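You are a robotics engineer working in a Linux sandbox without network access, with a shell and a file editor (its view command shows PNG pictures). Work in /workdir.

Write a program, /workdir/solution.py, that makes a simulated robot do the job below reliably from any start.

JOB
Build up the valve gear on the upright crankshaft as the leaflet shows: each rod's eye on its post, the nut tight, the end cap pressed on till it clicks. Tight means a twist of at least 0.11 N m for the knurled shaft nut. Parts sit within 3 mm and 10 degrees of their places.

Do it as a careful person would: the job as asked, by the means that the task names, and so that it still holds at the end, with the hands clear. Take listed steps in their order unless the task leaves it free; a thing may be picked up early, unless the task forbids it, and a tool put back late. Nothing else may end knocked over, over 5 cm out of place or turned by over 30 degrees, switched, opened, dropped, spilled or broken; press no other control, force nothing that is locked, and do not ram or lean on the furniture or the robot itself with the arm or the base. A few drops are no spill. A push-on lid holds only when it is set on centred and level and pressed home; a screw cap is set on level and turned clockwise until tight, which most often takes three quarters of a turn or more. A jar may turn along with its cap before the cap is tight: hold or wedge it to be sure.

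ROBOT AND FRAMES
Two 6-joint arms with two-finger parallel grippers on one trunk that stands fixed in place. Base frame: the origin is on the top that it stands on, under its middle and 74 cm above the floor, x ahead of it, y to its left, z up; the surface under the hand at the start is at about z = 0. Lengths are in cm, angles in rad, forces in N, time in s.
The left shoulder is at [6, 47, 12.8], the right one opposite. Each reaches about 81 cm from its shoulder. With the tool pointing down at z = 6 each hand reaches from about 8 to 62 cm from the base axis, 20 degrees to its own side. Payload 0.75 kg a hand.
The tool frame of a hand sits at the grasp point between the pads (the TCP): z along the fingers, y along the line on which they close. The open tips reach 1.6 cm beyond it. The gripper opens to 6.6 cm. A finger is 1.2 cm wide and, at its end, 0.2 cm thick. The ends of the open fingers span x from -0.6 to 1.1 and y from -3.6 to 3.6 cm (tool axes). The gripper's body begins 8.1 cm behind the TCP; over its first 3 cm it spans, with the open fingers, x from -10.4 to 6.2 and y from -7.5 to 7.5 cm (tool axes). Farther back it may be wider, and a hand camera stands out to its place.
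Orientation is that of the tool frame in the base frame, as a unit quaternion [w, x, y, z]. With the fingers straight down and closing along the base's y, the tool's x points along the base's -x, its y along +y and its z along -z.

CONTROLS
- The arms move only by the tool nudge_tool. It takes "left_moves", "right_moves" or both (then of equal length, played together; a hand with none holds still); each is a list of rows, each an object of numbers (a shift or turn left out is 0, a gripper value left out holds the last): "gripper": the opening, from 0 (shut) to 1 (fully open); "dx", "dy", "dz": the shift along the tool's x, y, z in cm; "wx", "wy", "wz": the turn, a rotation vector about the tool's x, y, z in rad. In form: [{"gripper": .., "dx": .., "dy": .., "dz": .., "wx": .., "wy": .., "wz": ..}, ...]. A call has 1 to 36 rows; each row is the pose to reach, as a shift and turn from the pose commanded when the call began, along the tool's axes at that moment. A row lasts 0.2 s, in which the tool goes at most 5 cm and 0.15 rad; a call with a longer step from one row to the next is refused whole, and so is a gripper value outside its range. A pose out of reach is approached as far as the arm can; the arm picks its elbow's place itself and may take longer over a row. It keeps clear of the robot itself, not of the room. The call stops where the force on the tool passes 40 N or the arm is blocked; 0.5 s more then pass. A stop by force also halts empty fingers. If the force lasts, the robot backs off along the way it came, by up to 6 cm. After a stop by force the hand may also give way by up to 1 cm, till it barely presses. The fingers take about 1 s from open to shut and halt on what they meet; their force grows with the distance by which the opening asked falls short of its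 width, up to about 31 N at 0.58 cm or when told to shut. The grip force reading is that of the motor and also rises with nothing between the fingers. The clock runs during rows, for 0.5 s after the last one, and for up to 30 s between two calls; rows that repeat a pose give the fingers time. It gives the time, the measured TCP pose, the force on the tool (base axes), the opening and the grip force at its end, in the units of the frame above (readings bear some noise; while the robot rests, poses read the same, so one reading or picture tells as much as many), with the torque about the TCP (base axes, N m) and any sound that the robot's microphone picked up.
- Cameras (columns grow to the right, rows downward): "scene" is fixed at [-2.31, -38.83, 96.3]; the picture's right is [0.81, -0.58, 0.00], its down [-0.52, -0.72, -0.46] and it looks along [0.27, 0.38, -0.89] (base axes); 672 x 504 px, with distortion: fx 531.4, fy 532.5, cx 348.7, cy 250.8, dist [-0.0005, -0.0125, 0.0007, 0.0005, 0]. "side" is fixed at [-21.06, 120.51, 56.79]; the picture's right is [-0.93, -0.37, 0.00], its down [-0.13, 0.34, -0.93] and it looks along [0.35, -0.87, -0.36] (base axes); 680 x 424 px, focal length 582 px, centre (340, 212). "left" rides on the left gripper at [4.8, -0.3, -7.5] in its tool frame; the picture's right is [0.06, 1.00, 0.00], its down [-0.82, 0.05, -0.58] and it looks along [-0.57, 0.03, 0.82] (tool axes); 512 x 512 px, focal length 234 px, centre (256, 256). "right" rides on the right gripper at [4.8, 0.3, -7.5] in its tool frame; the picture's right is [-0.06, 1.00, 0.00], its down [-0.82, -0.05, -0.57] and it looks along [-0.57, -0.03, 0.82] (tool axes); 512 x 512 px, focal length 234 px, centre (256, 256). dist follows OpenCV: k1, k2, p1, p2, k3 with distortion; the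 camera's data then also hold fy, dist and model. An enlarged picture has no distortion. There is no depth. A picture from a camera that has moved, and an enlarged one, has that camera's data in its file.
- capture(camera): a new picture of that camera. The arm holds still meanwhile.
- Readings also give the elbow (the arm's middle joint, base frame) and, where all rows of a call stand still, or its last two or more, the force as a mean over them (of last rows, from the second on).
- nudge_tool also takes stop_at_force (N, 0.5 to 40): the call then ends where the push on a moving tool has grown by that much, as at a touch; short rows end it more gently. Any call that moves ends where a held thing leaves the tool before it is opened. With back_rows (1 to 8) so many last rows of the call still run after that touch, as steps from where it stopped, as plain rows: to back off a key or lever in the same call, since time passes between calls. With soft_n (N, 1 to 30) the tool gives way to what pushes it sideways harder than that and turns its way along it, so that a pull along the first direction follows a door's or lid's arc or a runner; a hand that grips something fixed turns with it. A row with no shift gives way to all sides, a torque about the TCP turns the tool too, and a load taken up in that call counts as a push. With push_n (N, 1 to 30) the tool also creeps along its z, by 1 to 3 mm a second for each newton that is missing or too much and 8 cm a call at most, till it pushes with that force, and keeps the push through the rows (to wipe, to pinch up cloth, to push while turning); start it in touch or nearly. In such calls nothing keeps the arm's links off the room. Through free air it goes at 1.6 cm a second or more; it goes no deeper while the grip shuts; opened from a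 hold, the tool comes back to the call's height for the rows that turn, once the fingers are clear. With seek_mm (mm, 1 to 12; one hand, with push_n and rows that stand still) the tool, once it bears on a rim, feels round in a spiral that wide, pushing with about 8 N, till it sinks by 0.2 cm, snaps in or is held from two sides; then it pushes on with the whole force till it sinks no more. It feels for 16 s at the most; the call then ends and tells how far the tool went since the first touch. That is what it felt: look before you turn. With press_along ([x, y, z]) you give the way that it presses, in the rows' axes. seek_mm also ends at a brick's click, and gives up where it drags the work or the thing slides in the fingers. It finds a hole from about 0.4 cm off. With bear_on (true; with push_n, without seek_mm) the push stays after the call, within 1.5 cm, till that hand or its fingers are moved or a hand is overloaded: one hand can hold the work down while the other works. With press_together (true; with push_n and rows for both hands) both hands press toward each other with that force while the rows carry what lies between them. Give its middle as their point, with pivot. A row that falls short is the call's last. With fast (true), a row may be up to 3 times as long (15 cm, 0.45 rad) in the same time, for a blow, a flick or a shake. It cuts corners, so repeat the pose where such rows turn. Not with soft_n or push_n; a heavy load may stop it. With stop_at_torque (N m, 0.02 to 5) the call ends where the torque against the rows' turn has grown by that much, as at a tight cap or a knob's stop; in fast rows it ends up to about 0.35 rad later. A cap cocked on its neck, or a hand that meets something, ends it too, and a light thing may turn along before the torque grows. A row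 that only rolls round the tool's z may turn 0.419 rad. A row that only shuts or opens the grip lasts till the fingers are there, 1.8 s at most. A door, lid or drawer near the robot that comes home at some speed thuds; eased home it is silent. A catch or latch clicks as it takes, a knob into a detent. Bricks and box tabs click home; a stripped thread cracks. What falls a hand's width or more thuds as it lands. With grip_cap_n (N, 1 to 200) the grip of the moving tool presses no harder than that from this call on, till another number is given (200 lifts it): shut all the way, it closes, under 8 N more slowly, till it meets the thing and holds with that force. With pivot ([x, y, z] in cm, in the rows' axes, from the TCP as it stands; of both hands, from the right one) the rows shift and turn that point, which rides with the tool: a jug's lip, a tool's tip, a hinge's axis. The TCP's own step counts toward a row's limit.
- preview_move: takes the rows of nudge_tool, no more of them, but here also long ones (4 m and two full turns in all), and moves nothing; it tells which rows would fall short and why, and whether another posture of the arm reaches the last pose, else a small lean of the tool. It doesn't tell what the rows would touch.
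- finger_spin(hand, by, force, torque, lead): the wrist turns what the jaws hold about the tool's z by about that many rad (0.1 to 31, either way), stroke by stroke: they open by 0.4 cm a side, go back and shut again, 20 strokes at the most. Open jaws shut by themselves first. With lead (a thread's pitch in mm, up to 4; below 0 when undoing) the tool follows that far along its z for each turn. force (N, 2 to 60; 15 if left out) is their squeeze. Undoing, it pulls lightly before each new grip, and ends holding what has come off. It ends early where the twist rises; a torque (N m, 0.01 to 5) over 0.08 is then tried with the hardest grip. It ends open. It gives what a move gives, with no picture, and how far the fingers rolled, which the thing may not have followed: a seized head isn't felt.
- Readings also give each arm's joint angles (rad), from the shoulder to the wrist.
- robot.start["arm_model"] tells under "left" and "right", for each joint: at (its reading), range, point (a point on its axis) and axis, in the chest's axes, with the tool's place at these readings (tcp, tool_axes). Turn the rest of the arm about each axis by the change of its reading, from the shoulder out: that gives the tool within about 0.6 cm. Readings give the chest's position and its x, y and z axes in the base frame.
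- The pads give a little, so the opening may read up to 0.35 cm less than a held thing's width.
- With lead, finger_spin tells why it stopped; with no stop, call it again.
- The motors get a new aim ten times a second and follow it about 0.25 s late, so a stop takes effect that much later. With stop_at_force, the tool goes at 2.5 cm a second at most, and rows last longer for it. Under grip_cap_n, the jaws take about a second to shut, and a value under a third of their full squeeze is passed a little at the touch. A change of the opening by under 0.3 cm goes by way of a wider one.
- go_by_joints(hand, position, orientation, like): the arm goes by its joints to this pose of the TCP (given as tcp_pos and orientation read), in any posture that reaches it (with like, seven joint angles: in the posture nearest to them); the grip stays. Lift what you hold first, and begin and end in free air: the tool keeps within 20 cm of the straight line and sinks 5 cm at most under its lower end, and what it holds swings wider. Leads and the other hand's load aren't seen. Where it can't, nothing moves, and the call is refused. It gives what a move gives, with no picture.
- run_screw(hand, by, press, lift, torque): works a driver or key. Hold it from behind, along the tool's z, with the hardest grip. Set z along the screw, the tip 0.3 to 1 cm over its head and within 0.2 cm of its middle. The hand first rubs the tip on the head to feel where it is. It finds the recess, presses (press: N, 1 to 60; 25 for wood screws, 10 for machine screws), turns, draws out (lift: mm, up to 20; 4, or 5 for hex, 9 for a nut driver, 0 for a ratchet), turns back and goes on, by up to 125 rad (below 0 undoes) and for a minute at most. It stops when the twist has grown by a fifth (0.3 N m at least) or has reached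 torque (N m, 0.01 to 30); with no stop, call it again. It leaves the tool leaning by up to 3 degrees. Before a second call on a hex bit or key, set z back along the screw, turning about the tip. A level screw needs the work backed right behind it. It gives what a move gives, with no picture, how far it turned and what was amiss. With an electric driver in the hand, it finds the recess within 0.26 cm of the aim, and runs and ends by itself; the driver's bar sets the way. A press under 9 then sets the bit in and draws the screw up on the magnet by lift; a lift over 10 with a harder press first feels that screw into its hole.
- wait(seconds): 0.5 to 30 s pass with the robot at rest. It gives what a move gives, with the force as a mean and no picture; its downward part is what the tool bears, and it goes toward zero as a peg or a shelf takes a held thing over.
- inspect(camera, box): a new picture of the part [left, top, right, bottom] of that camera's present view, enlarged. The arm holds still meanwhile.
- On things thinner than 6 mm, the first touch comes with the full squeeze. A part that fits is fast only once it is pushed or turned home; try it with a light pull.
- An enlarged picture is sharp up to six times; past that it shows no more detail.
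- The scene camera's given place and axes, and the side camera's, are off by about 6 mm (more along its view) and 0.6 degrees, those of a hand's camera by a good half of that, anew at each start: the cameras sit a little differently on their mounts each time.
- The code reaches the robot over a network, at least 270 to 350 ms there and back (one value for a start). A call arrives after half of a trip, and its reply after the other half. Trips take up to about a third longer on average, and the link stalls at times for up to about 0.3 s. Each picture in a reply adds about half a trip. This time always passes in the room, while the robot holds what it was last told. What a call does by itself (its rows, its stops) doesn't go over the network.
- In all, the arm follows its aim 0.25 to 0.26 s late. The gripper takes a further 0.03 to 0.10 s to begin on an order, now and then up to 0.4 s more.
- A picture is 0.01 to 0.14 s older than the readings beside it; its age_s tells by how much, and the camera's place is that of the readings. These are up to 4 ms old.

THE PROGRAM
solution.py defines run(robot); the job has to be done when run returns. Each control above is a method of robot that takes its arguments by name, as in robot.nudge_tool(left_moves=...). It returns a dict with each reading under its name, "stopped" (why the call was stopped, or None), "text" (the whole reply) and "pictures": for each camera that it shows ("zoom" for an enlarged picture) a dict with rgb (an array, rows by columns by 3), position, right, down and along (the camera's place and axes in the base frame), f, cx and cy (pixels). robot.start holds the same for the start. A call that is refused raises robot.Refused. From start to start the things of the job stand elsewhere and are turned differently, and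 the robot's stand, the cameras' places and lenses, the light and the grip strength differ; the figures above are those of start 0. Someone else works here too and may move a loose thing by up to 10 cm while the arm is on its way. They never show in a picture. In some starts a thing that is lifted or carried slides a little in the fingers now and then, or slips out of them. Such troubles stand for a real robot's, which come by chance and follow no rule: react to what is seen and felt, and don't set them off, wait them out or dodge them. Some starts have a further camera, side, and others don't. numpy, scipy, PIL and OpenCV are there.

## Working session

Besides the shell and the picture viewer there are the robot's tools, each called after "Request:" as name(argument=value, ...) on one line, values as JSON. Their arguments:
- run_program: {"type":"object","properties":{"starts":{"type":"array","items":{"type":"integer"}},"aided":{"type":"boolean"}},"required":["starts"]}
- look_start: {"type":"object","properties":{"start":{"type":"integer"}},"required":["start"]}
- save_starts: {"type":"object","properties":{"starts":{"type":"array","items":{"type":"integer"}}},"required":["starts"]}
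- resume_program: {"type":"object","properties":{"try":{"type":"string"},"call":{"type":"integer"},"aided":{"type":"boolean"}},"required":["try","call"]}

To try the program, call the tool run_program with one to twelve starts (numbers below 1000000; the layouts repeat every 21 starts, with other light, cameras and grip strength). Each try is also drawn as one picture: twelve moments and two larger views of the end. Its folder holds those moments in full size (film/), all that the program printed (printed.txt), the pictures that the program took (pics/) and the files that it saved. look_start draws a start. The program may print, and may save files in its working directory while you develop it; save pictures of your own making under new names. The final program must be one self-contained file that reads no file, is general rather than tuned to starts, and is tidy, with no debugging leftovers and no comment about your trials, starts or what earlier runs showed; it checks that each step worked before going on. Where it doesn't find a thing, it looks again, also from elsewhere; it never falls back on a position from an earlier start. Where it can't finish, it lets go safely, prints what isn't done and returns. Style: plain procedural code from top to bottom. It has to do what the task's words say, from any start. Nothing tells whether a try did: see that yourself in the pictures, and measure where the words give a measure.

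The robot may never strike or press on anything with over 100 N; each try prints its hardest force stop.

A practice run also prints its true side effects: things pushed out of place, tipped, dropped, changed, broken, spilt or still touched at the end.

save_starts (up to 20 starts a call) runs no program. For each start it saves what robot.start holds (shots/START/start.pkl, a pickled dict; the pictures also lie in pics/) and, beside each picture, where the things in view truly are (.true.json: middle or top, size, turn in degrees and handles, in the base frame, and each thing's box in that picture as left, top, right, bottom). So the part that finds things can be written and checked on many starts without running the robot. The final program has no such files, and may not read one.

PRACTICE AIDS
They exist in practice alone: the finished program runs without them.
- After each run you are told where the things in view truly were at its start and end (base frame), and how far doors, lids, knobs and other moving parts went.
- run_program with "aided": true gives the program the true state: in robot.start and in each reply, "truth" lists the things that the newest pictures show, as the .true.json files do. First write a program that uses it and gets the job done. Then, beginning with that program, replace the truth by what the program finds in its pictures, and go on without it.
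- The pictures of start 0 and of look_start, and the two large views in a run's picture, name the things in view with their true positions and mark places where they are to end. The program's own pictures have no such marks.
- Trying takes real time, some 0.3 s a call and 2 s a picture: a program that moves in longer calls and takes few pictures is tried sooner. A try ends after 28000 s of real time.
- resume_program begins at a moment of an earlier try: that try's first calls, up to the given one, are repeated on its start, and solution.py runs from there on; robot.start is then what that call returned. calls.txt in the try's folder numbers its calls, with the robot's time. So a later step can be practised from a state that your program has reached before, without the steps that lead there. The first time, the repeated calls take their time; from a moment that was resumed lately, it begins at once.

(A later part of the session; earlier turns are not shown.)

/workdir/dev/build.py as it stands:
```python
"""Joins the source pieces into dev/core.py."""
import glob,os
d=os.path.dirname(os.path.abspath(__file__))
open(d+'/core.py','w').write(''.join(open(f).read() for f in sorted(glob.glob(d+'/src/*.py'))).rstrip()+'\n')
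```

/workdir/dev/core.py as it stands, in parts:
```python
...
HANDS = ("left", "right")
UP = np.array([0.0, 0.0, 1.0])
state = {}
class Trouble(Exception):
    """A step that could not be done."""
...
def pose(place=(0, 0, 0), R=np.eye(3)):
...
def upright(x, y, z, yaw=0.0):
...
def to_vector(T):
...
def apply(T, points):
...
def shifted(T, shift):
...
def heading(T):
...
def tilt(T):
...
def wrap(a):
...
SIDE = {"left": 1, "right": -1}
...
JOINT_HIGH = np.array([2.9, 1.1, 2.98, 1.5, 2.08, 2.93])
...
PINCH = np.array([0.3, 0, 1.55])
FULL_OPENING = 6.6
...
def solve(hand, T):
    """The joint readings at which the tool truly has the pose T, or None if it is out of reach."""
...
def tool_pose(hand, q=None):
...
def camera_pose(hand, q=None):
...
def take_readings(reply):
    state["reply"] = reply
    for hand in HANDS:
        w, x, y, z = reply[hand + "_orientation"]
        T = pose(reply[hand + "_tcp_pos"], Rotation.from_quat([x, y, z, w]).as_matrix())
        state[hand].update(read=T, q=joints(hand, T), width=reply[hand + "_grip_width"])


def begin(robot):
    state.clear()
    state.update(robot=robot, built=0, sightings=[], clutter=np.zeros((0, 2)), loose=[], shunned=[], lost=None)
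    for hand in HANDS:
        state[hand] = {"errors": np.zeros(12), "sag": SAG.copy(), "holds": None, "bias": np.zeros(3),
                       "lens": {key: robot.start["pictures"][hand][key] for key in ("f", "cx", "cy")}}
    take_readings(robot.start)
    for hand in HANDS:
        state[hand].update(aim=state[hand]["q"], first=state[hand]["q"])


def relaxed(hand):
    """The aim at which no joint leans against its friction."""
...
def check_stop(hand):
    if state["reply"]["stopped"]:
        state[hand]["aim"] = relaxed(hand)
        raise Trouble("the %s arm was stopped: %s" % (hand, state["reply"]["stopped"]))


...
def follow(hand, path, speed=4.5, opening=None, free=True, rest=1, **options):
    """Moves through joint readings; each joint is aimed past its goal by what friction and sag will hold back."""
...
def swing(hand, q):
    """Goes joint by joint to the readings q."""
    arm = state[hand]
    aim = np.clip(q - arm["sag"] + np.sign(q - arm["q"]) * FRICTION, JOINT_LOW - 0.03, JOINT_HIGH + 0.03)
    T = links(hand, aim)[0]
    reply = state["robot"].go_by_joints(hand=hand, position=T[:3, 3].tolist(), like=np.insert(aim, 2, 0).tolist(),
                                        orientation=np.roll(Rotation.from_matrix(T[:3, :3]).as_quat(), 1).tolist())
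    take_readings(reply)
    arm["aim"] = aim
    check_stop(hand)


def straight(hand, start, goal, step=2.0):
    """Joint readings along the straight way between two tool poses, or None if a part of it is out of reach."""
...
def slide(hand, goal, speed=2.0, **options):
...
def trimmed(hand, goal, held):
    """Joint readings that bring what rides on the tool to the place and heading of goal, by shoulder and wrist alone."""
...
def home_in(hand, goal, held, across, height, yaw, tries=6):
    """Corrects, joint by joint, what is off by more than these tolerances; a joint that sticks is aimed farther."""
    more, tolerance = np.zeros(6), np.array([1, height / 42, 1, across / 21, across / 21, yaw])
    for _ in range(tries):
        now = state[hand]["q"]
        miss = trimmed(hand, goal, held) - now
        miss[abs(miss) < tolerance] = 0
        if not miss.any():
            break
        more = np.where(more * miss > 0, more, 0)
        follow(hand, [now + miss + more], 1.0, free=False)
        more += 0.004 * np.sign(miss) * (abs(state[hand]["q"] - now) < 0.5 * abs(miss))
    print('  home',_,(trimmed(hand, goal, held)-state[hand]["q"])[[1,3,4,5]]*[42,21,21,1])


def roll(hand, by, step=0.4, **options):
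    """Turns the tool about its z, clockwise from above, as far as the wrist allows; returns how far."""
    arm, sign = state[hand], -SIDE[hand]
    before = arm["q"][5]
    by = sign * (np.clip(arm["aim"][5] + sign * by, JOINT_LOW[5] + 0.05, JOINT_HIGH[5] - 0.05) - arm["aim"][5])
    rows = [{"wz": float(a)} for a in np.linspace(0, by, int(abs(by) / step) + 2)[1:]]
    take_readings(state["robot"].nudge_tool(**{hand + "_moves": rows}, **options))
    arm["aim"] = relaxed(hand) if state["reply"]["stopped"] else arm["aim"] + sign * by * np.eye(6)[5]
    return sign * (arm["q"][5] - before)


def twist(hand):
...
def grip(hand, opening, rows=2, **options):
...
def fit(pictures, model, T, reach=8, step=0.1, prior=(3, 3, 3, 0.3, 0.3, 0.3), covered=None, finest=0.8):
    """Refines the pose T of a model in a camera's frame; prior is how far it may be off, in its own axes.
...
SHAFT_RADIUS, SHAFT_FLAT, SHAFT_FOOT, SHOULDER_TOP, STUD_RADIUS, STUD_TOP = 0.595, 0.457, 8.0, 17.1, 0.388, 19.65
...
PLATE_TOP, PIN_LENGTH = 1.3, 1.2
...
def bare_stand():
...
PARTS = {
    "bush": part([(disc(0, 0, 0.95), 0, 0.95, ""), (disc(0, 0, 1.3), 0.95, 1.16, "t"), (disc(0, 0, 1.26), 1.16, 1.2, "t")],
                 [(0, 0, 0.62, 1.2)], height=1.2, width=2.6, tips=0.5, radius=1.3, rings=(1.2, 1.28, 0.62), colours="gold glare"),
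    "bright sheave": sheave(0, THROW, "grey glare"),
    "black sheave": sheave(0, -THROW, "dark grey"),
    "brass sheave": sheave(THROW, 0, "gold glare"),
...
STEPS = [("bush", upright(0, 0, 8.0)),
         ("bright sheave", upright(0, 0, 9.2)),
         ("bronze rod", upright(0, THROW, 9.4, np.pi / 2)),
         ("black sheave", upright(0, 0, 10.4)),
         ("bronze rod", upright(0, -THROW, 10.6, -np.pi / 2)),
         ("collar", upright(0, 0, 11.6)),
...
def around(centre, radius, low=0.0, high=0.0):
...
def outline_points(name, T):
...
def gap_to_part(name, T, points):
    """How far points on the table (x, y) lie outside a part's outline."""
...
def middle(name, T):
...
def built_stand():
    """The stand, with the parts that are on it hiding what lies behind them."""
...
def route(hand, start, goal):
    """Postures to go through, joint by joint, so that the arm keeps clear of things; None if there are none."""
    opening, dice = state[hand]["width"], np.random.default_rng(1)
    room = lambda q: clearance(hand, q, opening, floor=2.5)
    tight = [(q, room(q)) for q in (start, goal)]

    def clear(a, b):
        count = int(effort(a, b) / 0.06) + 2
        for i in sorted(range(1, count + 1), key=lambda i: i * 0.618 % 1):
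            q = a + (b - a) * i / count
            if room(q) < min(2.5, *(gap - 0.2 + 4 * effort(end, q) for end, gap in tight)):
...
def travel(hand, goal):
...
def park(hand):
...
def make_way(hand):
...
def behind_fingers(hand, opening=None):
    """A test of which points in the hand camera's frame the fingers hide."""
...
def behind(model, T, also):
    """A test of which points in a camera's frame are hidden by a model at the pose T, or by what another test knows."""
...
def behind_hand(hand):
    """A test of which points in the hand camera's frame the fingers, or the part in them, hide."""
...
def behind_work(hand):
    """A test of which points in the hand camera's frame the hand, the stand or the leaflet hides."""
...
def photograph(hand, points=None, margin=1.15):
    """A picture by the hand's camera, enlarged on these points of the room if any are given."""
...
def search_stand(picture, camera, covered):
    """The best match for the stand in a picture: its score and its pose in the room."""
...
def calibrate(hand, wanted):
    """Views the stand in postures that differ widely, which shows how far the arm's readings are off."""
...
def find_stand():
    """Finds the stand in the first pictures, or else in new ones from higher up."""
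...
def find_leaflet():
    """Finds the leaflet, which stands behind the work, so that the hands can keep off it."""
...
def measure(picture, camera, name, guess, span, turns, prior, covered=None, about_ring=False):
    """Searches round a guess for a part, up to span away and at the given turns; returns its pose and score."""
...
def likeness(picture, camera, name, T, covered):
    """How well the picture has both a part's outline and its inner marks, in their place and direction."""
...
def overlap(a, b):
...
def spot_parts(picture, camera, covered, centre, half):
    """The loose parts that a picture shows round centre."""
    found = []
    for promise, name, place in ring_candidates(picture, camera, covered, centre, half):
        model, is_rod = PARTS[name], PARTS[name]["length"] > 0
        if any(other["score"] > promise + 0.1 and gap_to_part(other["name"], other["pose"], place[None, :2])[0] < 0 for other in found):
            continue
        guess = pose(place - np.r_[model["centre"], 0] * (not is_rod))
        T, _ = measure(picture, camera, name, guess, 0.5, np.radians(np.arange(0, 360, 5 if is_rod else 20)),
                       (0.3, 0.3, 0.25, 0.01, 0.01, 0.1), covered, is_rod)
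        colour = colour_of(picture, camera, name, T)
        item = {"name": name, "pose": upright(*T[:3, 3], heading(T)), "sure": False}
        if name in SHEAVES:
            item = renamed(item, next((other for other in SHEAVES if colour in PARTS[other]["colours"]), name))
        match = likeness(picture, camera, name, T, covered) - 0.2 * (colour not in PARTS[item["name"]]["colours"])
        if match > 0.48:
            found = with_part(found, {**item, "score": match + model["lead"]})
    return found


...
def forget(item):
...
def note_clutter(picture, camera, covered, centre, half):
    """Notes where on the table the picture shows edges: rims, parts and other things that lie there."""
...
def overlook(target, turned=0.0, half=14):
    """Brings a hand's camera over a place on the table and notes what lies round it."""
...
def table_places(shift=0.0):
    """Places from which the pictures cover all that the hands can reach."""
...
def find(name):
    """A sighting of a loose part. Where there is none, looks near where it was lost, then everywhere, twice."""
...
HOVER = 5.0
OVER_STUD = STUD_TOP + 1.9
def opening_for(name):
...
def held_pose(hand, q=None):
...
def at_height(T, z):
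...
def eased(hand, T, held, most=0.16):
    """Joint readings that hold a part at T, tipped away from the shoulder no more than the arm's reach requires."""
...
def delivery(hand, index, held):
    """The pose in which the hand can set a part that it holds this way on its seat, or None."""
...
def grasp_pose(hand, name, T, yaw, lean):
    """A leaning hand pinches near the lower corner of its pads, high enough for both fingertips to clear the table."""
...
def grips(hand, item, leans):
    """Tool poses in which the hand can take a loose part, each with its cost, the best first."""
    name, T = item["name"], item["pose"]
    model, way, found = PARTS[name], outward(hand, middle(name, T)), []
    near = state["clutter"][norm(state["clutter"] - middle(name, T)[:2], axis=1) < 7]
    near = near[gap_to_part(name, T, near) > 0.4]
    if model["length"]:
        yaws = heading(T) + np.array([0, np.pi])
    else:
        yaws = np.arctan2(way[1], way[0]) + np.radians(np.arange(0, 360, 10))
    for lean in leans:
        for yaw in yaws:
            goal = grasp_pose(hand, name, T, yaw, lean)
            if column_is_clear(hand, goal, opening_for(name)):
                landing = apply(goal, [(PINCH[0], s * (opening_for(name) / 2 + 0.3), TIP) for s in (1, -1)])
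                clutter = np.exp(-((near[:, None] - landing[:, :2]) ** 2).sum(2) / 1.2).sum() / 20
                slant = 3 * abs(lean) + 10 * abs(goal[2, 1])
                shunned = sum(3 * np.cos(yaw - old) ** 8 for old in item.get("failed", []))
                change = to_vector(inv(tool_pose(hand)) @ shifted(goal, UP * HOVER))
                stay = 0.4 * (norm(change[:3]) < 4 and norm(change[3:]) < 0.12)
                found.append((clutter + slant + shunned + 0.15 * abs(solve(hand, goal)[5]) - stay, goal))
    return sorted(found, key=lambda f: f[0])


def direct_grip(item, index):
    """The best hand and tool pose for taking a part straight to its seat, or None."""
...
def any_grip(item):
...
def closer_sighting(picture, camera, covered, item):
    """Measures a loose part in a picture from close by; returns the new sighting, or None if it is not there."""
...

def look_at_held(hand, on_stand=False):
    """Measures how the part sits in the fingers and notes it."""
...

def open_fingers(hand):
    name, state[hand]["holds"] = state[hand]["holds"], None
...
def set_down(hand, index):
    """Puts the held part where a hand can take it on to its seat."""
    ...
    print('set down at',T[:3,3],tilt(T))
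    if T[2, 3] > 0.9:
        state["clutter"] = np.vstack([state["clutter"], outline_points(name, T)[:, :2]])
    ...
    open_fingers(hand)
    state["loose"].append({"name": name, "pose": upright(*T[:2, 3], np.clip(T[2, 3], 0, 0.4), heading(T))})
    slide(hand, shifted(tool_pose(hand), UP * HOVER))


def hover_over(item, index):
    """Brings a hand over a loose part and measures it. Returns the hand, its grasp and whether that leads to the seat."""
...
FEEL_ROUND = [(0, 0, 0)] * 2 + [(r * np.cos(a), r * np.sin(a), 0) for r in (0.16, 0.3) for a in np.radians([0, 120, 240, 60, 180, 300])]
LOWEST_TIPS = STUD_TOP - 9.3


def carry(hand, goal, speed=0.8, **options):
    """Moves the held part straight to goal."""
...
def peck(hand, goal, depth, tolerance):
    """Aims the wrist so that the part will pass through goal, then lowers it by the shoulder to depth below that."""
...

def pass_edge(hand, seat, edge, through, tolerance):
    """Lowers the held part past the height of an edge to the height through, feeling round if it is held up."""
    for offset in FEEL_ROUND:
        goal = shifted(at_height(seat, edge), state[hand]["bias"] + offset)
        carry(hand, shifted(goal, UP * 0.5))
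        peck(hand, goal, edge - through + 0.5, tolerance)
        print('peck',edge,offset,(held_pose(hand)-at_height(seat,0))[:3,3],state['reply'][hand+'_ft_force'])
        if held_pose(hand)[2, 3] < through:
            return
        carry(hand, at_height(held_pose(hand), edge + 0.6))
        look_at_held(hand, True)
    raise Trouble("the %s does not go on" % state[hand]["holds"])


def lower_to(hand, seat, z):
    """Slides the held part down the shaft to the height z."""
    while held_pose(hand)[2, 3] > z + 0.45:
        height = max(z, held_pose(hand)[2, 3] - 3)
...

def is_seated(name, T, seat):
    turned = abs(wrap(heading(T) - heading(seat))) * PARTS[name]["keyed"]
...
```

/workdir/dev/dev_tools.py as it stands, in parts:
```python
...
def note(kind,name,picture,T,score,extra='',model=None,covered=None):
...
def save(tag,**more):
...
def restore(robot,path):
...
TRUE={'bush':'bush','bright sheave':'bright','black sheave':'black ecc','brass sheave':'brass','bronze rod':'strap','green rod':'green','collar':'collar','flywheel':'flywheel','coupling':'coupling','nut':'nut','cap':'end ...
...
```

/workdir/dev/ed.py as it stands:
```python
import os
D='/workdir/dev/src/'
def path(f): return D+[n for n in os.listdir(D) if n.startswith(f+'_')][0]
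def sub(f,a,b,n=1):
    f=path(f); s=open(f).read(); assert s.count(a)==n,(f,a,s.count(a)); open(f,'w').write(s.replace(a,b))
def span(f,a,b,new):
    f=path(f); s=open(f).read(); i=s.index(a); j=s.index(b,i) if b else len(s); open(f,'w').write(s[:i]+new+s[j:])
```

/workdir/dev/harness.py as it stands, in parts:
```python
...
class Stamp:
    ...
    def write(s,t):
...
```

```bash
cd /workdir; cat > /tmp/e.py <<'EOF'
import sys; sys.path.insert(0,'/workdir/dev')
from ed import *
# arms
sub('b','''    state["reply"] = reply
''','''    state["reply"] = reply
    state["clicked"] |= any(sound in str(reply.get("heard")) for sound in ("snap", "click"))
''')
sub('b','''    state.update(robot=robot, built=0, sightings=[], clutter=np.zeros((0, 2)), loose=[], shunned=[], lost=None)
''','''    state.update(robot=robot, built=0, sightings=[], clutter=np.zeros((0, 2)), loose=[], doubted=[], shunned=[], lost=None,
                 carrier=None, turned=0.0, clicked=False, dice=np.random.default_rng(1))
''')
sub('b','''"holds": None, "bias"''','''"holds": None, "adrift": False, "bias"''')
sub('b','''    if state["reply"]["stopped"]:
        state[hand]["aim"] = relaxed(hand)
''','''    state[hand]["adrift"] = bool(state["reply"]["stopped"])
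    if state[hand]["adrift"]:
        state[hand]["aim"] = relaxed(hand)
''')
sub('b','''    reply = state["robot"].go_by_joints(hand=hand, position=T[:3, 3].tolist(), like=np.insert(aim, 2, 0).tolist(),
                                        orientation=np.roll(Rotation.from_matrix(T[:3, :3]).as_quat(), 1).tolist())
    take_readings(reply)
    arm["aim"] = aim
    check_stop(hand)
''','''    try:
        take_readings(state["robot"].go_by_joints(hand=hand, position=T[:3, 3].tolist(), like=np.insert(aim, 2, 0).tolist(),
                                                  orientation=np.roll(Rotation.from_matrix(T[:3, :3]).as_quat(), 1).tolist()))
    except state["robot"].Refused as refusal:
        print('REFUSED',refusal)
        follow(hand, [q])
    else:
        arm["aim"] = aim
        check_stop(hand)
''')
sub('b','''    print('  home',_,(trimmed(hand, goal, held)-state[hand]["q"])[[1,3,4,5]]*[42,21,21,1])
''','')
sub('b','''    arm["aim"] = relaxed(hand) if state["reply"]["stopped"] else arm["aim"] + sign * by * np.eye(6)[5]
''','''    arm["aim"] = arm["aim"] + sign * by * np.eye(6)[5]
    check_stop(hand)
''')
sub('e','''opening, dice = state[hand]["width"], np.random.default_rng(1)''','''opening, dice = state[hand]["width"], state["dice"]''')
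# survey
sub('g','''        match = likeness(picture, camera, name, T, covered) - 0.2 * (colour not in PARTS[item["name"]]["colours"])
        if match > 0.48:''','''        doubts = sum(old["name"] == item["name"] and overlap(old, item) for old in state["doubted"])
        match = likeness(picture, camera, name, T, covered) - 0.15 * (doubts + (colour not in PARTS[item["name"]]["colours"]))
        if match > 0.45:''')
# handling
sub('h','''                shunned = sum(3 * np.cos(yaw - old) ** 8 for old in item.get("failed", []))
''','''                shunned = sum(3 * np.cos(yaw - heading(old)) ** 8 for old in state["shunned"] if norm((old - goal)[:2, 3]) < 2)
''')
span('h','def look_at_held','def open_fingers','''def look_at_part(hand, item):
    """Puts a sighting from close by in place of an earlier one, and returns it."""
    name, camera, covered = item["name"], camera_pose(hand), behind_work(hand)
    centre, half = middle(name, item["pose"]), min(PARTS[name]["radius"] + 2.2, 5)
    picture = photograph(hand, np.vstack([around(centre, half), outline_points(name, item["pose"])]), 1.05)
    note_clutter(picture, camera, covered, centre, half + 1)
    forget(item)
    seen = closer_sighting(picture, camera, covered, item)
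    if seen is None:
        state["doubted"].append(item)
        state["lost"] = centre
        raise Trouble("the %s is not where it was seen" % name)
    state["loose"] = [other for other in state["loose"] if not overlap(other, seen)] + [seen]
    return seen


def look_at_held(hand, on_stand=False):
    """Measures how the part sits in the fingers and notes it."""
    name, guess, camera = state[hand]["holds"], held_pose(hand), camera_pose(hand)
    picture, covered = photograph(hand, outline_points(name, guess), 1.25), behind_fingers(hand)
    if on_stand:
        covered = behind(bare_stand(), inv(camera) @ state["stand"], covered)
    turns = np.radians(np.arange(-20, 21, 4) if on_stand or PARTS[name]["length"] else np.arange(0, 360, 10))
    T, score = measure(picture, camera, name, guess, 0.8, turns, (0.3, 0.3, 0.3, 0.1, 0.1, 0.1), covered)
    note('held',name,picture,inv(camera)@T,score,to_vector(inv(guess)@T),covered=covered)
    if score < PARTS[name]["least"]:
        raise Trouble("the %s is not seen in the fingers" % name)
    state[hand]["held"] = inv(tool_pose(hand)) @ T


def fingers_hold(hand, name):
    return -0.45 < state[hand]["width"] - PARTS[name]["width"] < 0.25


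def take(hand, item, goal):
    name, held = item["name"], inv(goal) @ item["pose"]
    slide(hand, shifted(goal, UP * 1.7), opening=opening_for(name))
    home_in(hand, shifted(item["pose"], UP * 1.7), held, 0.2, 0.6, 0.06)
    state["shunned"].append(goal)
    slide(hand, goal, 1.0)
    home_in(hand, item["pose"], held, 0.12, 0.12, 0.03, 4)
    if (tool_pose(hand) - goal)[2, 3] > 0.3:
        raise Trouble("the fingers do not get down beside the %s" % name)
    print('at grasp',(tool_pose(hand)-goal)[:3,3])
    grip(hand, 0)
    print('width',state[hand]['width'],state['reply'][hand+'_grasp_force'])
    if not fingers_hold(hand, name):
        raise Trouble("the fingers did not close on the %s" % name)
    state["shunned"].pop()
    state[hand].update(holds=name, held=held)
    forget(item)
    state["clutter"] = state["clutter"][gap_to_part(name, item["pose"], state["clutter"]) > 0.6]
    slide(hand, shifted(tool_pose(hand), UP * HOVER))


''')
sub('h','''    if T[2, 3] > 0.9:''','''    if T[2, 3] > 0.8:''')
sub('h','''    state["loose"].append({"name": name, "pose": upright(*T[:2, 3], np.clip(T[2, 3], 0, 0.4), heading(T))})
''','''    state["loose"].append({"name": name, "pose": upright(*T[:2, 3], np.clip(T[2, 3], 0, 0.4), heading(T)), "score": 2, "sure": True})
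''')
span('h','def hover_over',None,'''def hover_over(index):
    """Brings a hand over the part of a step and measures it.
    Returns the sighting, the hand, its grasp and whether that leads straight to the seat."""
    name, item = STEPS[index][0], None
    for _ in range(7):
        seen = item is not None and item["name"] == name
        item = item if seen else find(name)
        direct = direct_grip(item, index) if item["name"] == name else None
        hand, goal = direct or any_grip(item)
        change = to_vector(inv(tool_pose(hand)) @ shifted(goal, UP * HOVER))
        if seen and norm(change[:3]) < 3 and norm(change[3:]) < 0.5:
            return item, hand, goal, direct is not None
        make_way(hand)
        if state[hand]["width"] < min(opening_for(name) + 2, FULL_OPENING) - 0.3:
            grip(hand, FULL_OPENING)
        travel(hand, solve(hand, shifted(goal, UP * HOVER)))
        item = look_at_part(hand, item)
    raise Trouble("there is no way to take the %s" % name)


def fetch(index):
    """Takes up the part of a step so that it can be put on; returns the hand that holds it."""
    for _ in range(3):
        item, hand, goal, direct = hover_over(index)
        print('take',item['name'],hand,'direct',direct,item['pose'][:3,3],'lean %.2f'%np.arccos(-goal[2,2]))
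        take(hand, item, goal)
        if direct:
            return hand
        look_at_held(hand)
        set_down(hand, index)
    raise Trouble("the %s cannot be brought within reach" % STEPS[index][0])
''')
span('j','def pass_edge','def lower_to','''def pass_edge(hand, seat, edge, through, tolerance):
    """Lowers the held part past the height of an edge to the height through, feeling round if it is held up."""
    for offset in FEEL_ROUND:
        goal = shifted(at_height(seat, edge), state[hand]["bias"] + offset)
        carry(hand, shifted(goal, UP * 0.5))
        peck(hand, goal, edge - through + 0.5, tolerance)
        if through <= held_pose(hand)[2, 3] < edge - 0.15:
            carry(hand, at_height(held_pose(hand), through - 0.5), 0.4, free=False)
        print('peck',edge,np.array(offset),(held_pose(hand)-at_height(seat,0))[:3,3],state['reply'][hand+'_ft_force'])
        if held_pose(hand)[2, 3] < through:
            return
        carry(hand, at_height(held_pose(hand), edge + 0.6))
        look_at_held(hand, True)
    raise Trouble("the %s does not go on" % state[hand]["holds"])


''')
span('j','def is_seated',None,'''def push_till_click(hand, seat):
    for z in np.arange(seat[2, 3] - 0.3, seat[2, 3] - 3.5, -0.3):
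        if state["clicked"] or state["reply"][hand + "_ft_force"][2] > 28:
            break
        carry(hand, shifted(at_height(seat, z), state[hand]["bias"]), 0.3, free=False)
        print('push',(held_pose(hand)-seat)[:3,3],state['reply'][hand+'_ft_force'],state['reply'].get('heard'))


def is_seated(name, T, seat):
    """Whether a part at T is down on its seat; the nut may also be anywhere on the thread."""
    turned, above = abs(wrap(heading(T) - heading(seat))) * PARTS[name]["keyed"], (T - seat)[2, 3]
    highest = THREAD_TOP - seat[2, 3] if name == "nut" else 0
    return norm((T - seat)[:2, 3]) < 0.3 and -0.35 < above < highest + 0.35 and tilt(T) < 0.12 and turned < 0.15


def look_at_seat(hand, name, seat):
    """Makes sure that a part that has been let go is on its seat, and learns from it just where the shaft is."""
    camera = camera_pose(hand)
    picture = photograph(hand, outline_points(name, seat), 1.3)
    covered = behind(bare_stand(), inv(camera) @ state["stand"], behind_fingers(hand))
    T, score = measure(picture, camera, name, seat, 0.5, np.radians([-4, 0, 4]), (0.2, 0.2, 0.3, 0.03, 0.03, 0.1), covered)
    note('seat',name,picture,inv(camera)@T,score,to_vector(inv(seat)@T),covered=covered)
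    if score < PARTS[name]["least"] or not is_seated(name, T, seat):
        raise Trouble("the %s is not on its seat" % name)
    state[hand]["bias"] += 0.4 * ((T - seat)[:3, 3] * [1, 1, 0] - state[hand]["bias"])


def withdraw(hand):
    """Raises the hand over the top of the stud."""
    carry(hand, at_height(held_pose(hand), OVER_STUD), 2.0)


def stand_has_moved(hand):
    """Looks whether the stand is still in its place, and notes the new one if it is not."""
    picture, camera, covered = photograph(hand), camera_pose(hand), behind_hand(hand)
    T, score, _ = fit([picture], built_stand(), inv(camera) @ state["stand"], 5, 0.15, (0.3, 0.3, 0.1, 0.003, 0.003, 0.03), covered)
    note('stand','',picture,T,score,to_vector(inv(state["stand"])@camera@T@pose(UP*17))-[0,0,17,0,0,0],model=built_stand(),covered=covered)
    score, T = (score, camera @ T) if score > 0.55 else search_stand(picture, camera, covered)
    stand = upright(*apply(T, UP * SHOULDER_TOP)[:2], 0, heading(T))
    if score < 0.55 or norm((stand - state["stand"])[:2, 3]) < 0.3 and abs(wrap(heading(stand) - heading(state["stand"]))) < 0.04:
        return False
    print('STAND MOVED',score,stand[:3,3],heading(stand))
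    state["stand"] = stand
    for either in HANDS:
        state[either]["bias"] = np.zeros(3)
    return True


def seat_for(hand, index):
    seat = delivery(hand, index, state[hand]["held"])
    if seat is None:
        raise Trouble("the %s cannot be put on as it sits in the fingers" % STEPS[index][0])
    return seat


def bring_over_stud(hand, index):
    state["carrier"] = hand
    for _ in range(3):
        travel(hand, eased(hand, at_height(seat_for(hand, index), OVER_STUD), state[hand]["held"]))
        look_at_held(hand)
        if not stand_has_moved(hand):
            break
    return seat_for(hand, index)


def slip_on(hand, index):
    """Puts the held part on the shaft, takes it down to its seat, or the nut to the thread, and lets go."""
    name, seat = STEPS[index][0], bring_over_stud(hand, index)
    rest = at_height(seat, THREAD_TOP) if name == "nut" else seat
    z, state["clicked"] = rest[2, 3], False
    if PARTS[name]["length"]:
        carry(hand, shifted(at_height(seat, z + 2.2), state[hand]["bias"]), 1.5)
        look_at_held(hand, True)
        pass_edge(hand, seat, z + PIN_LENGTH, z + 0.65, 0.05)
        lowest = max(z, LOWEST_ROD)
    else:
        pass_edge(hand, seat, STUD_TOP, STUD_TOP - 0.4, 0.06 if name == "cap" else 0.1)
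        if z < SHOULDER_TOP:
            pass_edge(hand, seat, SHOULDER_TOP, SHOULDER_TOP - 0.4, 0.06)
        lowest = max(z, LOWEST_TIPS - PARTS[name]["tips"])
    lower_to(hand, seat, lowest)
    if name == "cap":
        push_till_click(hand, seat)
    elif lowest == z:
        carry(hand, shifted(rest, state[hand]["bias"] - UP * 0.6), 0.4, free=False, rest=2)
    print('bottom',(held_pose(hand)-seat)[:3,3],state['reply'][hand+'_ft_force'])
    state["lost"] = seat[:3, 3]
    open_fingers(hand)
    look_at_seat(hand, name, rest)


def on_axis(hand, z):
    """The pose of a round part on the shaft at the height z, turned as the hand is."""
    return upright(*(state["stand"][:3, 3] + state[hand]["bias"])[:2], z, heading(held_pose(hand)))


def grip_nut(hand, seat):
    """Winds the open hand back and shuts it on the nut, with the wrist's axis on the stud."""
    z = max(seat[2, 3], THREAD_TOP - state["turned"] * PITCH / (2 * np.pi))
    grip(hand, 3.3)
    if held_pose(hand)[2, 3] > z + 0.8:
        carry(hand, on_axis(hand, z))
    roll(hand, -6)
    home_in(hand, on_axis(hand, z), state[hand]["held"], 0.07, 0.15, 1)
    grip(hand, 0)
    if not fingers_hold(hand, "nut"):
        raise Trouble("the fingers did not close on the nut")
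    carry(hand, shifted(held_pose(hand), -UP * 0.1), 0.3, free=False)


def stroke(hand):
    """Turns the nut as far as the wrist goes: at once while it runs free, then step by step. Returns whether it is tight."""
    if state["turned"] < FREE_TURN:
        before, state["turned"] = state["turned"], FREE_TURN
        state["turned"] = before + roll(hand, 6, 0.3, stop_at_torque=0.15)
        print('stroke %.1f %.3f'%(state['turned'],twist(hand)),(held_pose(hand)-state['stand'])[:3,3])
        return False
    twists, start = [0.0] * 5, held_pose(hand)
    while -SIDE[hand] * state[hand]["aim"][5] < JOINT_HIGH[5] - 0.1 and norm((held_pose(hand) - start)[:2, 3]) < 0.3:
        state["turned"] += roll(hand, 0.1 if max(twists[-2:]) > 0.12 else 0.25)
        twists.append(twist(hand))
        if np.mean(twists[-5:]) > TIGHT:
            print('tight %.1f'%state['turned'],np.array(twists[5:]).round(2),(held_pose(hand)-state['stand'])[:3,3])
            return True
    print('steps %.1f'%state['turned'],np.array(twists[5:]).round(2),(held_pose(hand)-state['stand'])[:3,3])
    return False


def tighten(hand, seat):
    state[hand]["held"] = pose(UP * (PINCH[2] + PARTS["nut"]["tips"]), np.diag([1.0, -1, -1]))
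    for _ in range(14):
        grip_nut(hand, seat)
        if stroke(hand):
            grip(hand, opening_for("nut"))
            roll(hand, SIDE[hand] * state[hand]["q"][5])
            look_at_seat(hand, "nut", seat)
            return
    raise Trouble("the nut does not come tight")


def press_home(hand, seat):
    """Presses the cap with the shut fingertips."""
    withdraw(hand)
    grip(hand, 0)
    state[hand]["held"] = pose(PINCH + UP * PARTS["cap"]["height"], np.diag([1.0, -1, -1]))
    carry(hand, on_axis(hand, seat[2, 3] + 0.8))
    home_in(hand, on_axis(hand, seat[2, 3] + 0.8), state[hand]["held"], 0.07, 0.3, 1)
    push_till_click(hand, on_axis(hand, seat[2, 3]))
    carry(hand, on_axis(hand, seat[2, 3] + 0.8))
    grip(hand, FULL_OPENING)
    look_at_seat(hand, "cap", seat)
    if not state["clicked"]:
        raise Trouble("the cap does not click")
''')
sub('j','''LOWEST_TIPS = STUD_TOP - 9.3
''','''LOWEST_TIPS, LOWEST_ROD = STUD_TOP - 9.3, STUD_TOP - 10.05
THREAD_TOP, PITCH, FREE_TURN, TIGHT = 18.2, 0.125, 26.0, 0.16
''')
open('/workdir/dev/src/k_main.py','w').write('''
# ---------------------------------------------------------------- setting things right after a mishap

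def near_shaft(place, reach):
    return place is not None and norm((place - state["stand"][:3, 3])[:2]) < reach


def lift_clear(hand, name):
    """Notes whether the part has gone from the fingers, and raises the hand straight off the work."""
    arm = state[hand]
    if arm["holds"]:
        take_readings(state["robot"].wait(seconds=1.5))
        if not fingers_hold(hand, arm["holds"]):
            state["lost"], state["carrier"], arm["holds"] = held_pose(hand)[:3, 3], hand, None
            print('LOST',name,state['lost'],arm['width'],where(name))
    if not arm["holds"] and arm["width"] < opening_for(name) - 0.3:
        grip(hand, opening_for(name))
    if arm["adrift"]:
        swing(hand, arm["q"])
    T = tool_pose(hand)
    if near_shaft(T[:3, 3], 4.5) and SHAFT_FOOT < T[2, 3] < OVER_STUD + 1:
        withdraw(hand)
    elif T[2, 3] < HOVER:
        follow(hand, straight(hand, T, shifted(T, UP * 4)) or [arm["q"]], 2.0)


def free_hands(index):
    """Gets both hands clear of the work, and empty."""
    for hand in HANDS:
        lift_clear(hand, STEPS[index][0])
        if state[hand]["holds"]:
            set_down(hand, index)


def look_on_shaft(hand, index):
    """The pose of a step's part if it hangs or sits anywhere on the shaft, else None."""
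    name, seat = STEPS[index][0], state["stand"] @ STEPS[index][1]
    make_way(hand)
    grip(hand, FULL_OPENING)
    travel(hand, eased(hand, at_height(seat_for(hand, index), OVER_STUD), state[hand]["held"]))
    stand_has_moved(hand)
    seat, camera = state["stand"] @ STEPS[index][1], camera_pose(hand)
    guesses = [at_height(seat, z) for z in (seat[2, 3], seat[2, 3] + 1, SHOULDER_TOP, STUD_TOP) if z >= seat[2, 3]]
    picture = photograph(hand, np.vstack([outline_points(name, T) for T in guesses]), 1.3)
    covered, found = behind(built_stand(), inv(camera) @ state["stand"], behind_fingers(hand)), []
    for guess in guesses:
        rod = PARTS[name]["length"] > 0
        T = measure(picture, camera, name, guess, 1.0, np.radians(np.arange(0, 360, 5)), (0.3, 0.3, 0.3, 0.08, 0.08, 0.1), covered, rod)[0]
        found.append((likeness(picture, camera, name, T, covered), T))
    match, T = max(found, key=lambda f: f[0])
    note('shaft',name,picture,inv(camera)@T,match,(to_vector(inv(seat)@T),[round(float(f[0]),2) for f in found],where(name)),covered=covered)
    return T if match > 0.5 else None


def take_off(hand, name, T):
    """Takes a part that sits badly on the shaft and lifts it off again."""
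    if not PARTS[name]["length"]:
        R = tool_pose(hand)[:3, :3]
        goal = grasp_pose(hand, name, T, np.arctan2(R[1, 0], R[0, 0]), 0)
        state[hand]["held"] = inv(goal) @ upright(*T[:3, 3], heading(T))
    T = upright(*T[:2, 3], max(T[2, 3], LOWEST_ROD), heading(T))
    grip(hand, opening_for(name))
    carry(hand, at_height(T, OVER_STUD))
    carry(hand, T, 1.5)
    home_in(hand, T, state[hand]["held"], 0.1, 0.12, 0.03, 4)
    grip(hand, 0)
    if not fingers_hold(hand, name):
        raise Trouble("the fingers did not close on the %s" % name)
    state[hand]["holds"], state["lost"] = name, None
    withdraw(hand)


# ---------------------------------------------------------------- the job

def get_ready():
    """Finds the stand and the leaflet, learns the arms' errors and looks over the table."""
    find_stand()
    find_leaflet()
    for hand, views in zip(HANDS[::1 if state["stand"][1, 3] > 0 else -1], (6, 5)):
        calibrate(hand, views)
    find_leaflet()
    print('stand',state['stand'][:3,3],heading(state['stand']))
    for place in table_places():
        overlook(place)
    print('loose',[(i['name'],round(float(i['score']),2)) for i in state['loose']])


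def try_step(index):
    """Does a step from wherever an earlier attempt has left it."""
    name, hand = STEPS[index][0], state["carrier"]
    T = look_on_shaft(hand, index) if hand and near_shaft(state["lost"], 6) else None
    if T is None:
        hand = fetch(index)
        slip_on(hand, index)
    elif not is_seated(name, T, state["stand"] @ STEPS[index][1]):
        take_off(hand, name, T)
        slip_on(hand, index)
    if name == "nut":
        tighten(hand, state["stand"] @ STEPS[index][1])
    if name == "cap" and not state["clicked"]:
        press_home(hand, state["stand"] @ STEPS[index][1])
    withdraw(hand)


def do_step(index, attempts=10):
    state.update(lost=None, carrier=None)
    for attempt in range(attempts):
        try:
            if attempt:
                free_hands(index)
            return try_step(index)
        except (Trouble, state["robot"].Refused) as trouble:
            print('TROUBLE',trouble)
            if attempt == attempts - 1:
                raise


def let_go():
    """Puts down what the hands hold, as well as can be."""
    for _ in range(3):
        try:
            return free_hands(state["built"])
        except (Trouble, state["robot"].Refused):
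            continue


def run(robot):
    begin(robot)
    try:
        get_ready()
        for index in range(len(STEPS)):
            save('step%d'%index)
            do_step(index)
            state["built"] += 1
            print('DONE',index,STEPS[index][0])
    except (Trouble, robot.Refused) as trouble:
        print("Not done, because %s: %s." % (trouble, ", ".join(name for name, _ in STEPS[state["built"]:])))
        if "leaflet" not in state:
            return
        let_go()
    for hand in HANDS:
        try:
            park(hand)
        except (Trouble, robot.Refused) as trouble:
            print("The %s hand is not parked, because %s." % (hand, trouble))
''')
EOF
python3 /tmp/e.py; python3 dev/build.py
cat >> dev/dev_tools.py <<'EOF'
core.save=save
def kind(t):
    for n,k in TRUE.items():
        if k in t['name'] and 'size' in t and t['size'][0]<11 and 'tray' not in t['name']: return n
def where(name):
    if 'truth' not in state['robot'].start: return ''
    return [(t['centre'],t.get('yaw'),t.get('tilt')) for c in ('scene',) for t in state['robot'].capture(camera=c)['truth'] if kind(t)==name]
core.where=where
def resume(robot,path):
    restore(robot,path)
    def ready(): pass
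    try:
        for index in range(state['built'],len(STEPS)):
            save('step%d'%index); do_step(index); state['built']+=1; print('DONE',index,STEPS[index][0])
    except Trouble as e:
        print('Not done',e); let_go()
    for h in HANDS: park(h)
EOF
cat > solution.py <<'EOF'
import sys; sys.path.insert(0,'/workdir/dev')
import core, harness, dev_tools
def run(robot): harness.wrap(core.run,robot)
EOF
python3 -m pyflakes dev/core.py 2>&1 | head -20; cat dev/plan_test.py | head -30; nproc; free -m
```

```text
python3.13: No module named pyflakes
import sys; sys.path.insert(0,'/workdir/dev')
from dv import *
import aided,time
from dev_tools import *
LL=pickle.load(open('/workdir/dev/leaflets.pkl','rb'))
for n in range(21):
    r,th=shot(n); begin(Fake(r)); st=[t for t in th if 'stand' in t['name']][0]
    state.update(stand=upright(st['centre'][0]-1.5,st['centre'][1],0),leaflet=LL[n],clutter=np.zeros((0,2)))
    state['loose']=[dict(name=aided.kind(t),pose=true_pose(aided.kind(t),t)) for t in th if aided.kind(t)]
    out=[]; t0=time.time(); used=[]
    for i,(name,_) in enumerate(STEPS):
        its=[it for it in state['loose'] if it['name']==name]
        if not its: out.append('?'); continue
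        it=its[0]; state['loose']=[o for o in state['loose'] if o is not it]
        d=direct_grip(it,i)
        if d: out.append(d[0][0].upper()); continue
        try: h,g=any_grip(it)
        except Trouble: out.append('!!'+name+str(it['pose'][:2,3])); continue
        held=inv(g)@it['pose']
        for k,T in enumerate(free_spots(name)):
            if column_is_clear(h,T@inv(held),opening_for(name)) and direct_grip(dict(name=name,pose=T),i):
                l=np.arccos(-g[2,2]); out.append(h[0]+('%.2f'%l if l>.01 else '')+('/%.2f'%g[2,1] if abs(g[2,1])>.01 else '')+('#%d'%k if k>12 else '')); break
        else: out.append('NOSPOT')
    print(n,st['centre'][:2],' '.join(out),'%.0fs'%(time.time()-t0))
2
               total        used        free      shared  buff/cache   available
Mem:            3984         326        3695          13         173        3658
Swap:              0           0           0
```

```bash
cd /workdir; cat > /tmp/e.py <<'EOF'
import sys; sys.path.insert(0,'/workdir/dev')
from ed import *
sub('b','''"holds": None, "adrift": False, "bias": np.zeros(3),
''','''"holds": None, "held": np.eye(4), "adrift": False,
                       "bias": np.zeros(3), ''')
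sub('b','''np.zeros(3),                        "lens"''','''np.zeros(3), "lens"''')
sub('k','''        take_readings(state["robot"].wait(seconds=1.5))
''','''        grip(hand, 0, 6)
''')
sub('h','''    """Measures how the part sits in the fingers and notes it."""''','''    """Measures how the part sits in the fingers and notes it. Returns whether it is seen there."""''')
sub('h','''    if score < PARTS[name]["least"]:
        raise Trouble("the %s is not seen in the fingers" % name)
    state[hand]["held"] = inv(tool_pose(hand)) @ T
''','''    if score > PARTS[name]["least"]:
        state[hand]["held"] = inv(tool_pose(hand)) @ T
    return score > PARTS[name]["least"]
''')
sub('j','''        look_at_held(hand)
        if not stand_has_moved''','''        if not look_at_held(hand):
            raise Trouble("the %s is not seen in the fingers" % STEPS[index][0])
        if not stand_has_moved''')
EOF
python3 /tmp/e.py; python3 dev/build.py; grep -n '"lens"' dev/core.py; python3 - <<'EOF'
import ast,builtins,sys
src=open('/workdir/dev/core.py').read(); t=ast.parse(src)
defined=set(dir(builtins))
for n in ast.walk(t):
    if isinstance(n,(ast.FunctionDef,ast.ClassDef)): defined.add(n.name)
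    if isinstance(n,ast.Name) and isinstance(n.ctx,ast.Store): defined.add(n.id)
    if isinstance(n,ast.arg): defined.add(n.arg)
    if isinstance(n,ast.alias): defined.add(n.asname or n.name)
    if isinstance(n,ast.ExceptHandler) and n.name: defined.add(n.name)
print({n.id for n in ast.walk(t) if isinstance(n,ast.Name) and n.id not in defined})
EOF
```

```text
165:                       "bias": np.zeros(3), "lens": {key: robot.start["pictures"][hand][key] for key in ("f", "cx", "cy")}}
843:    at = pixels(state[hand]["lens"], apply(inv(camera_pose(hand)), points))
{'note_survey', 'save', 'note'}
```

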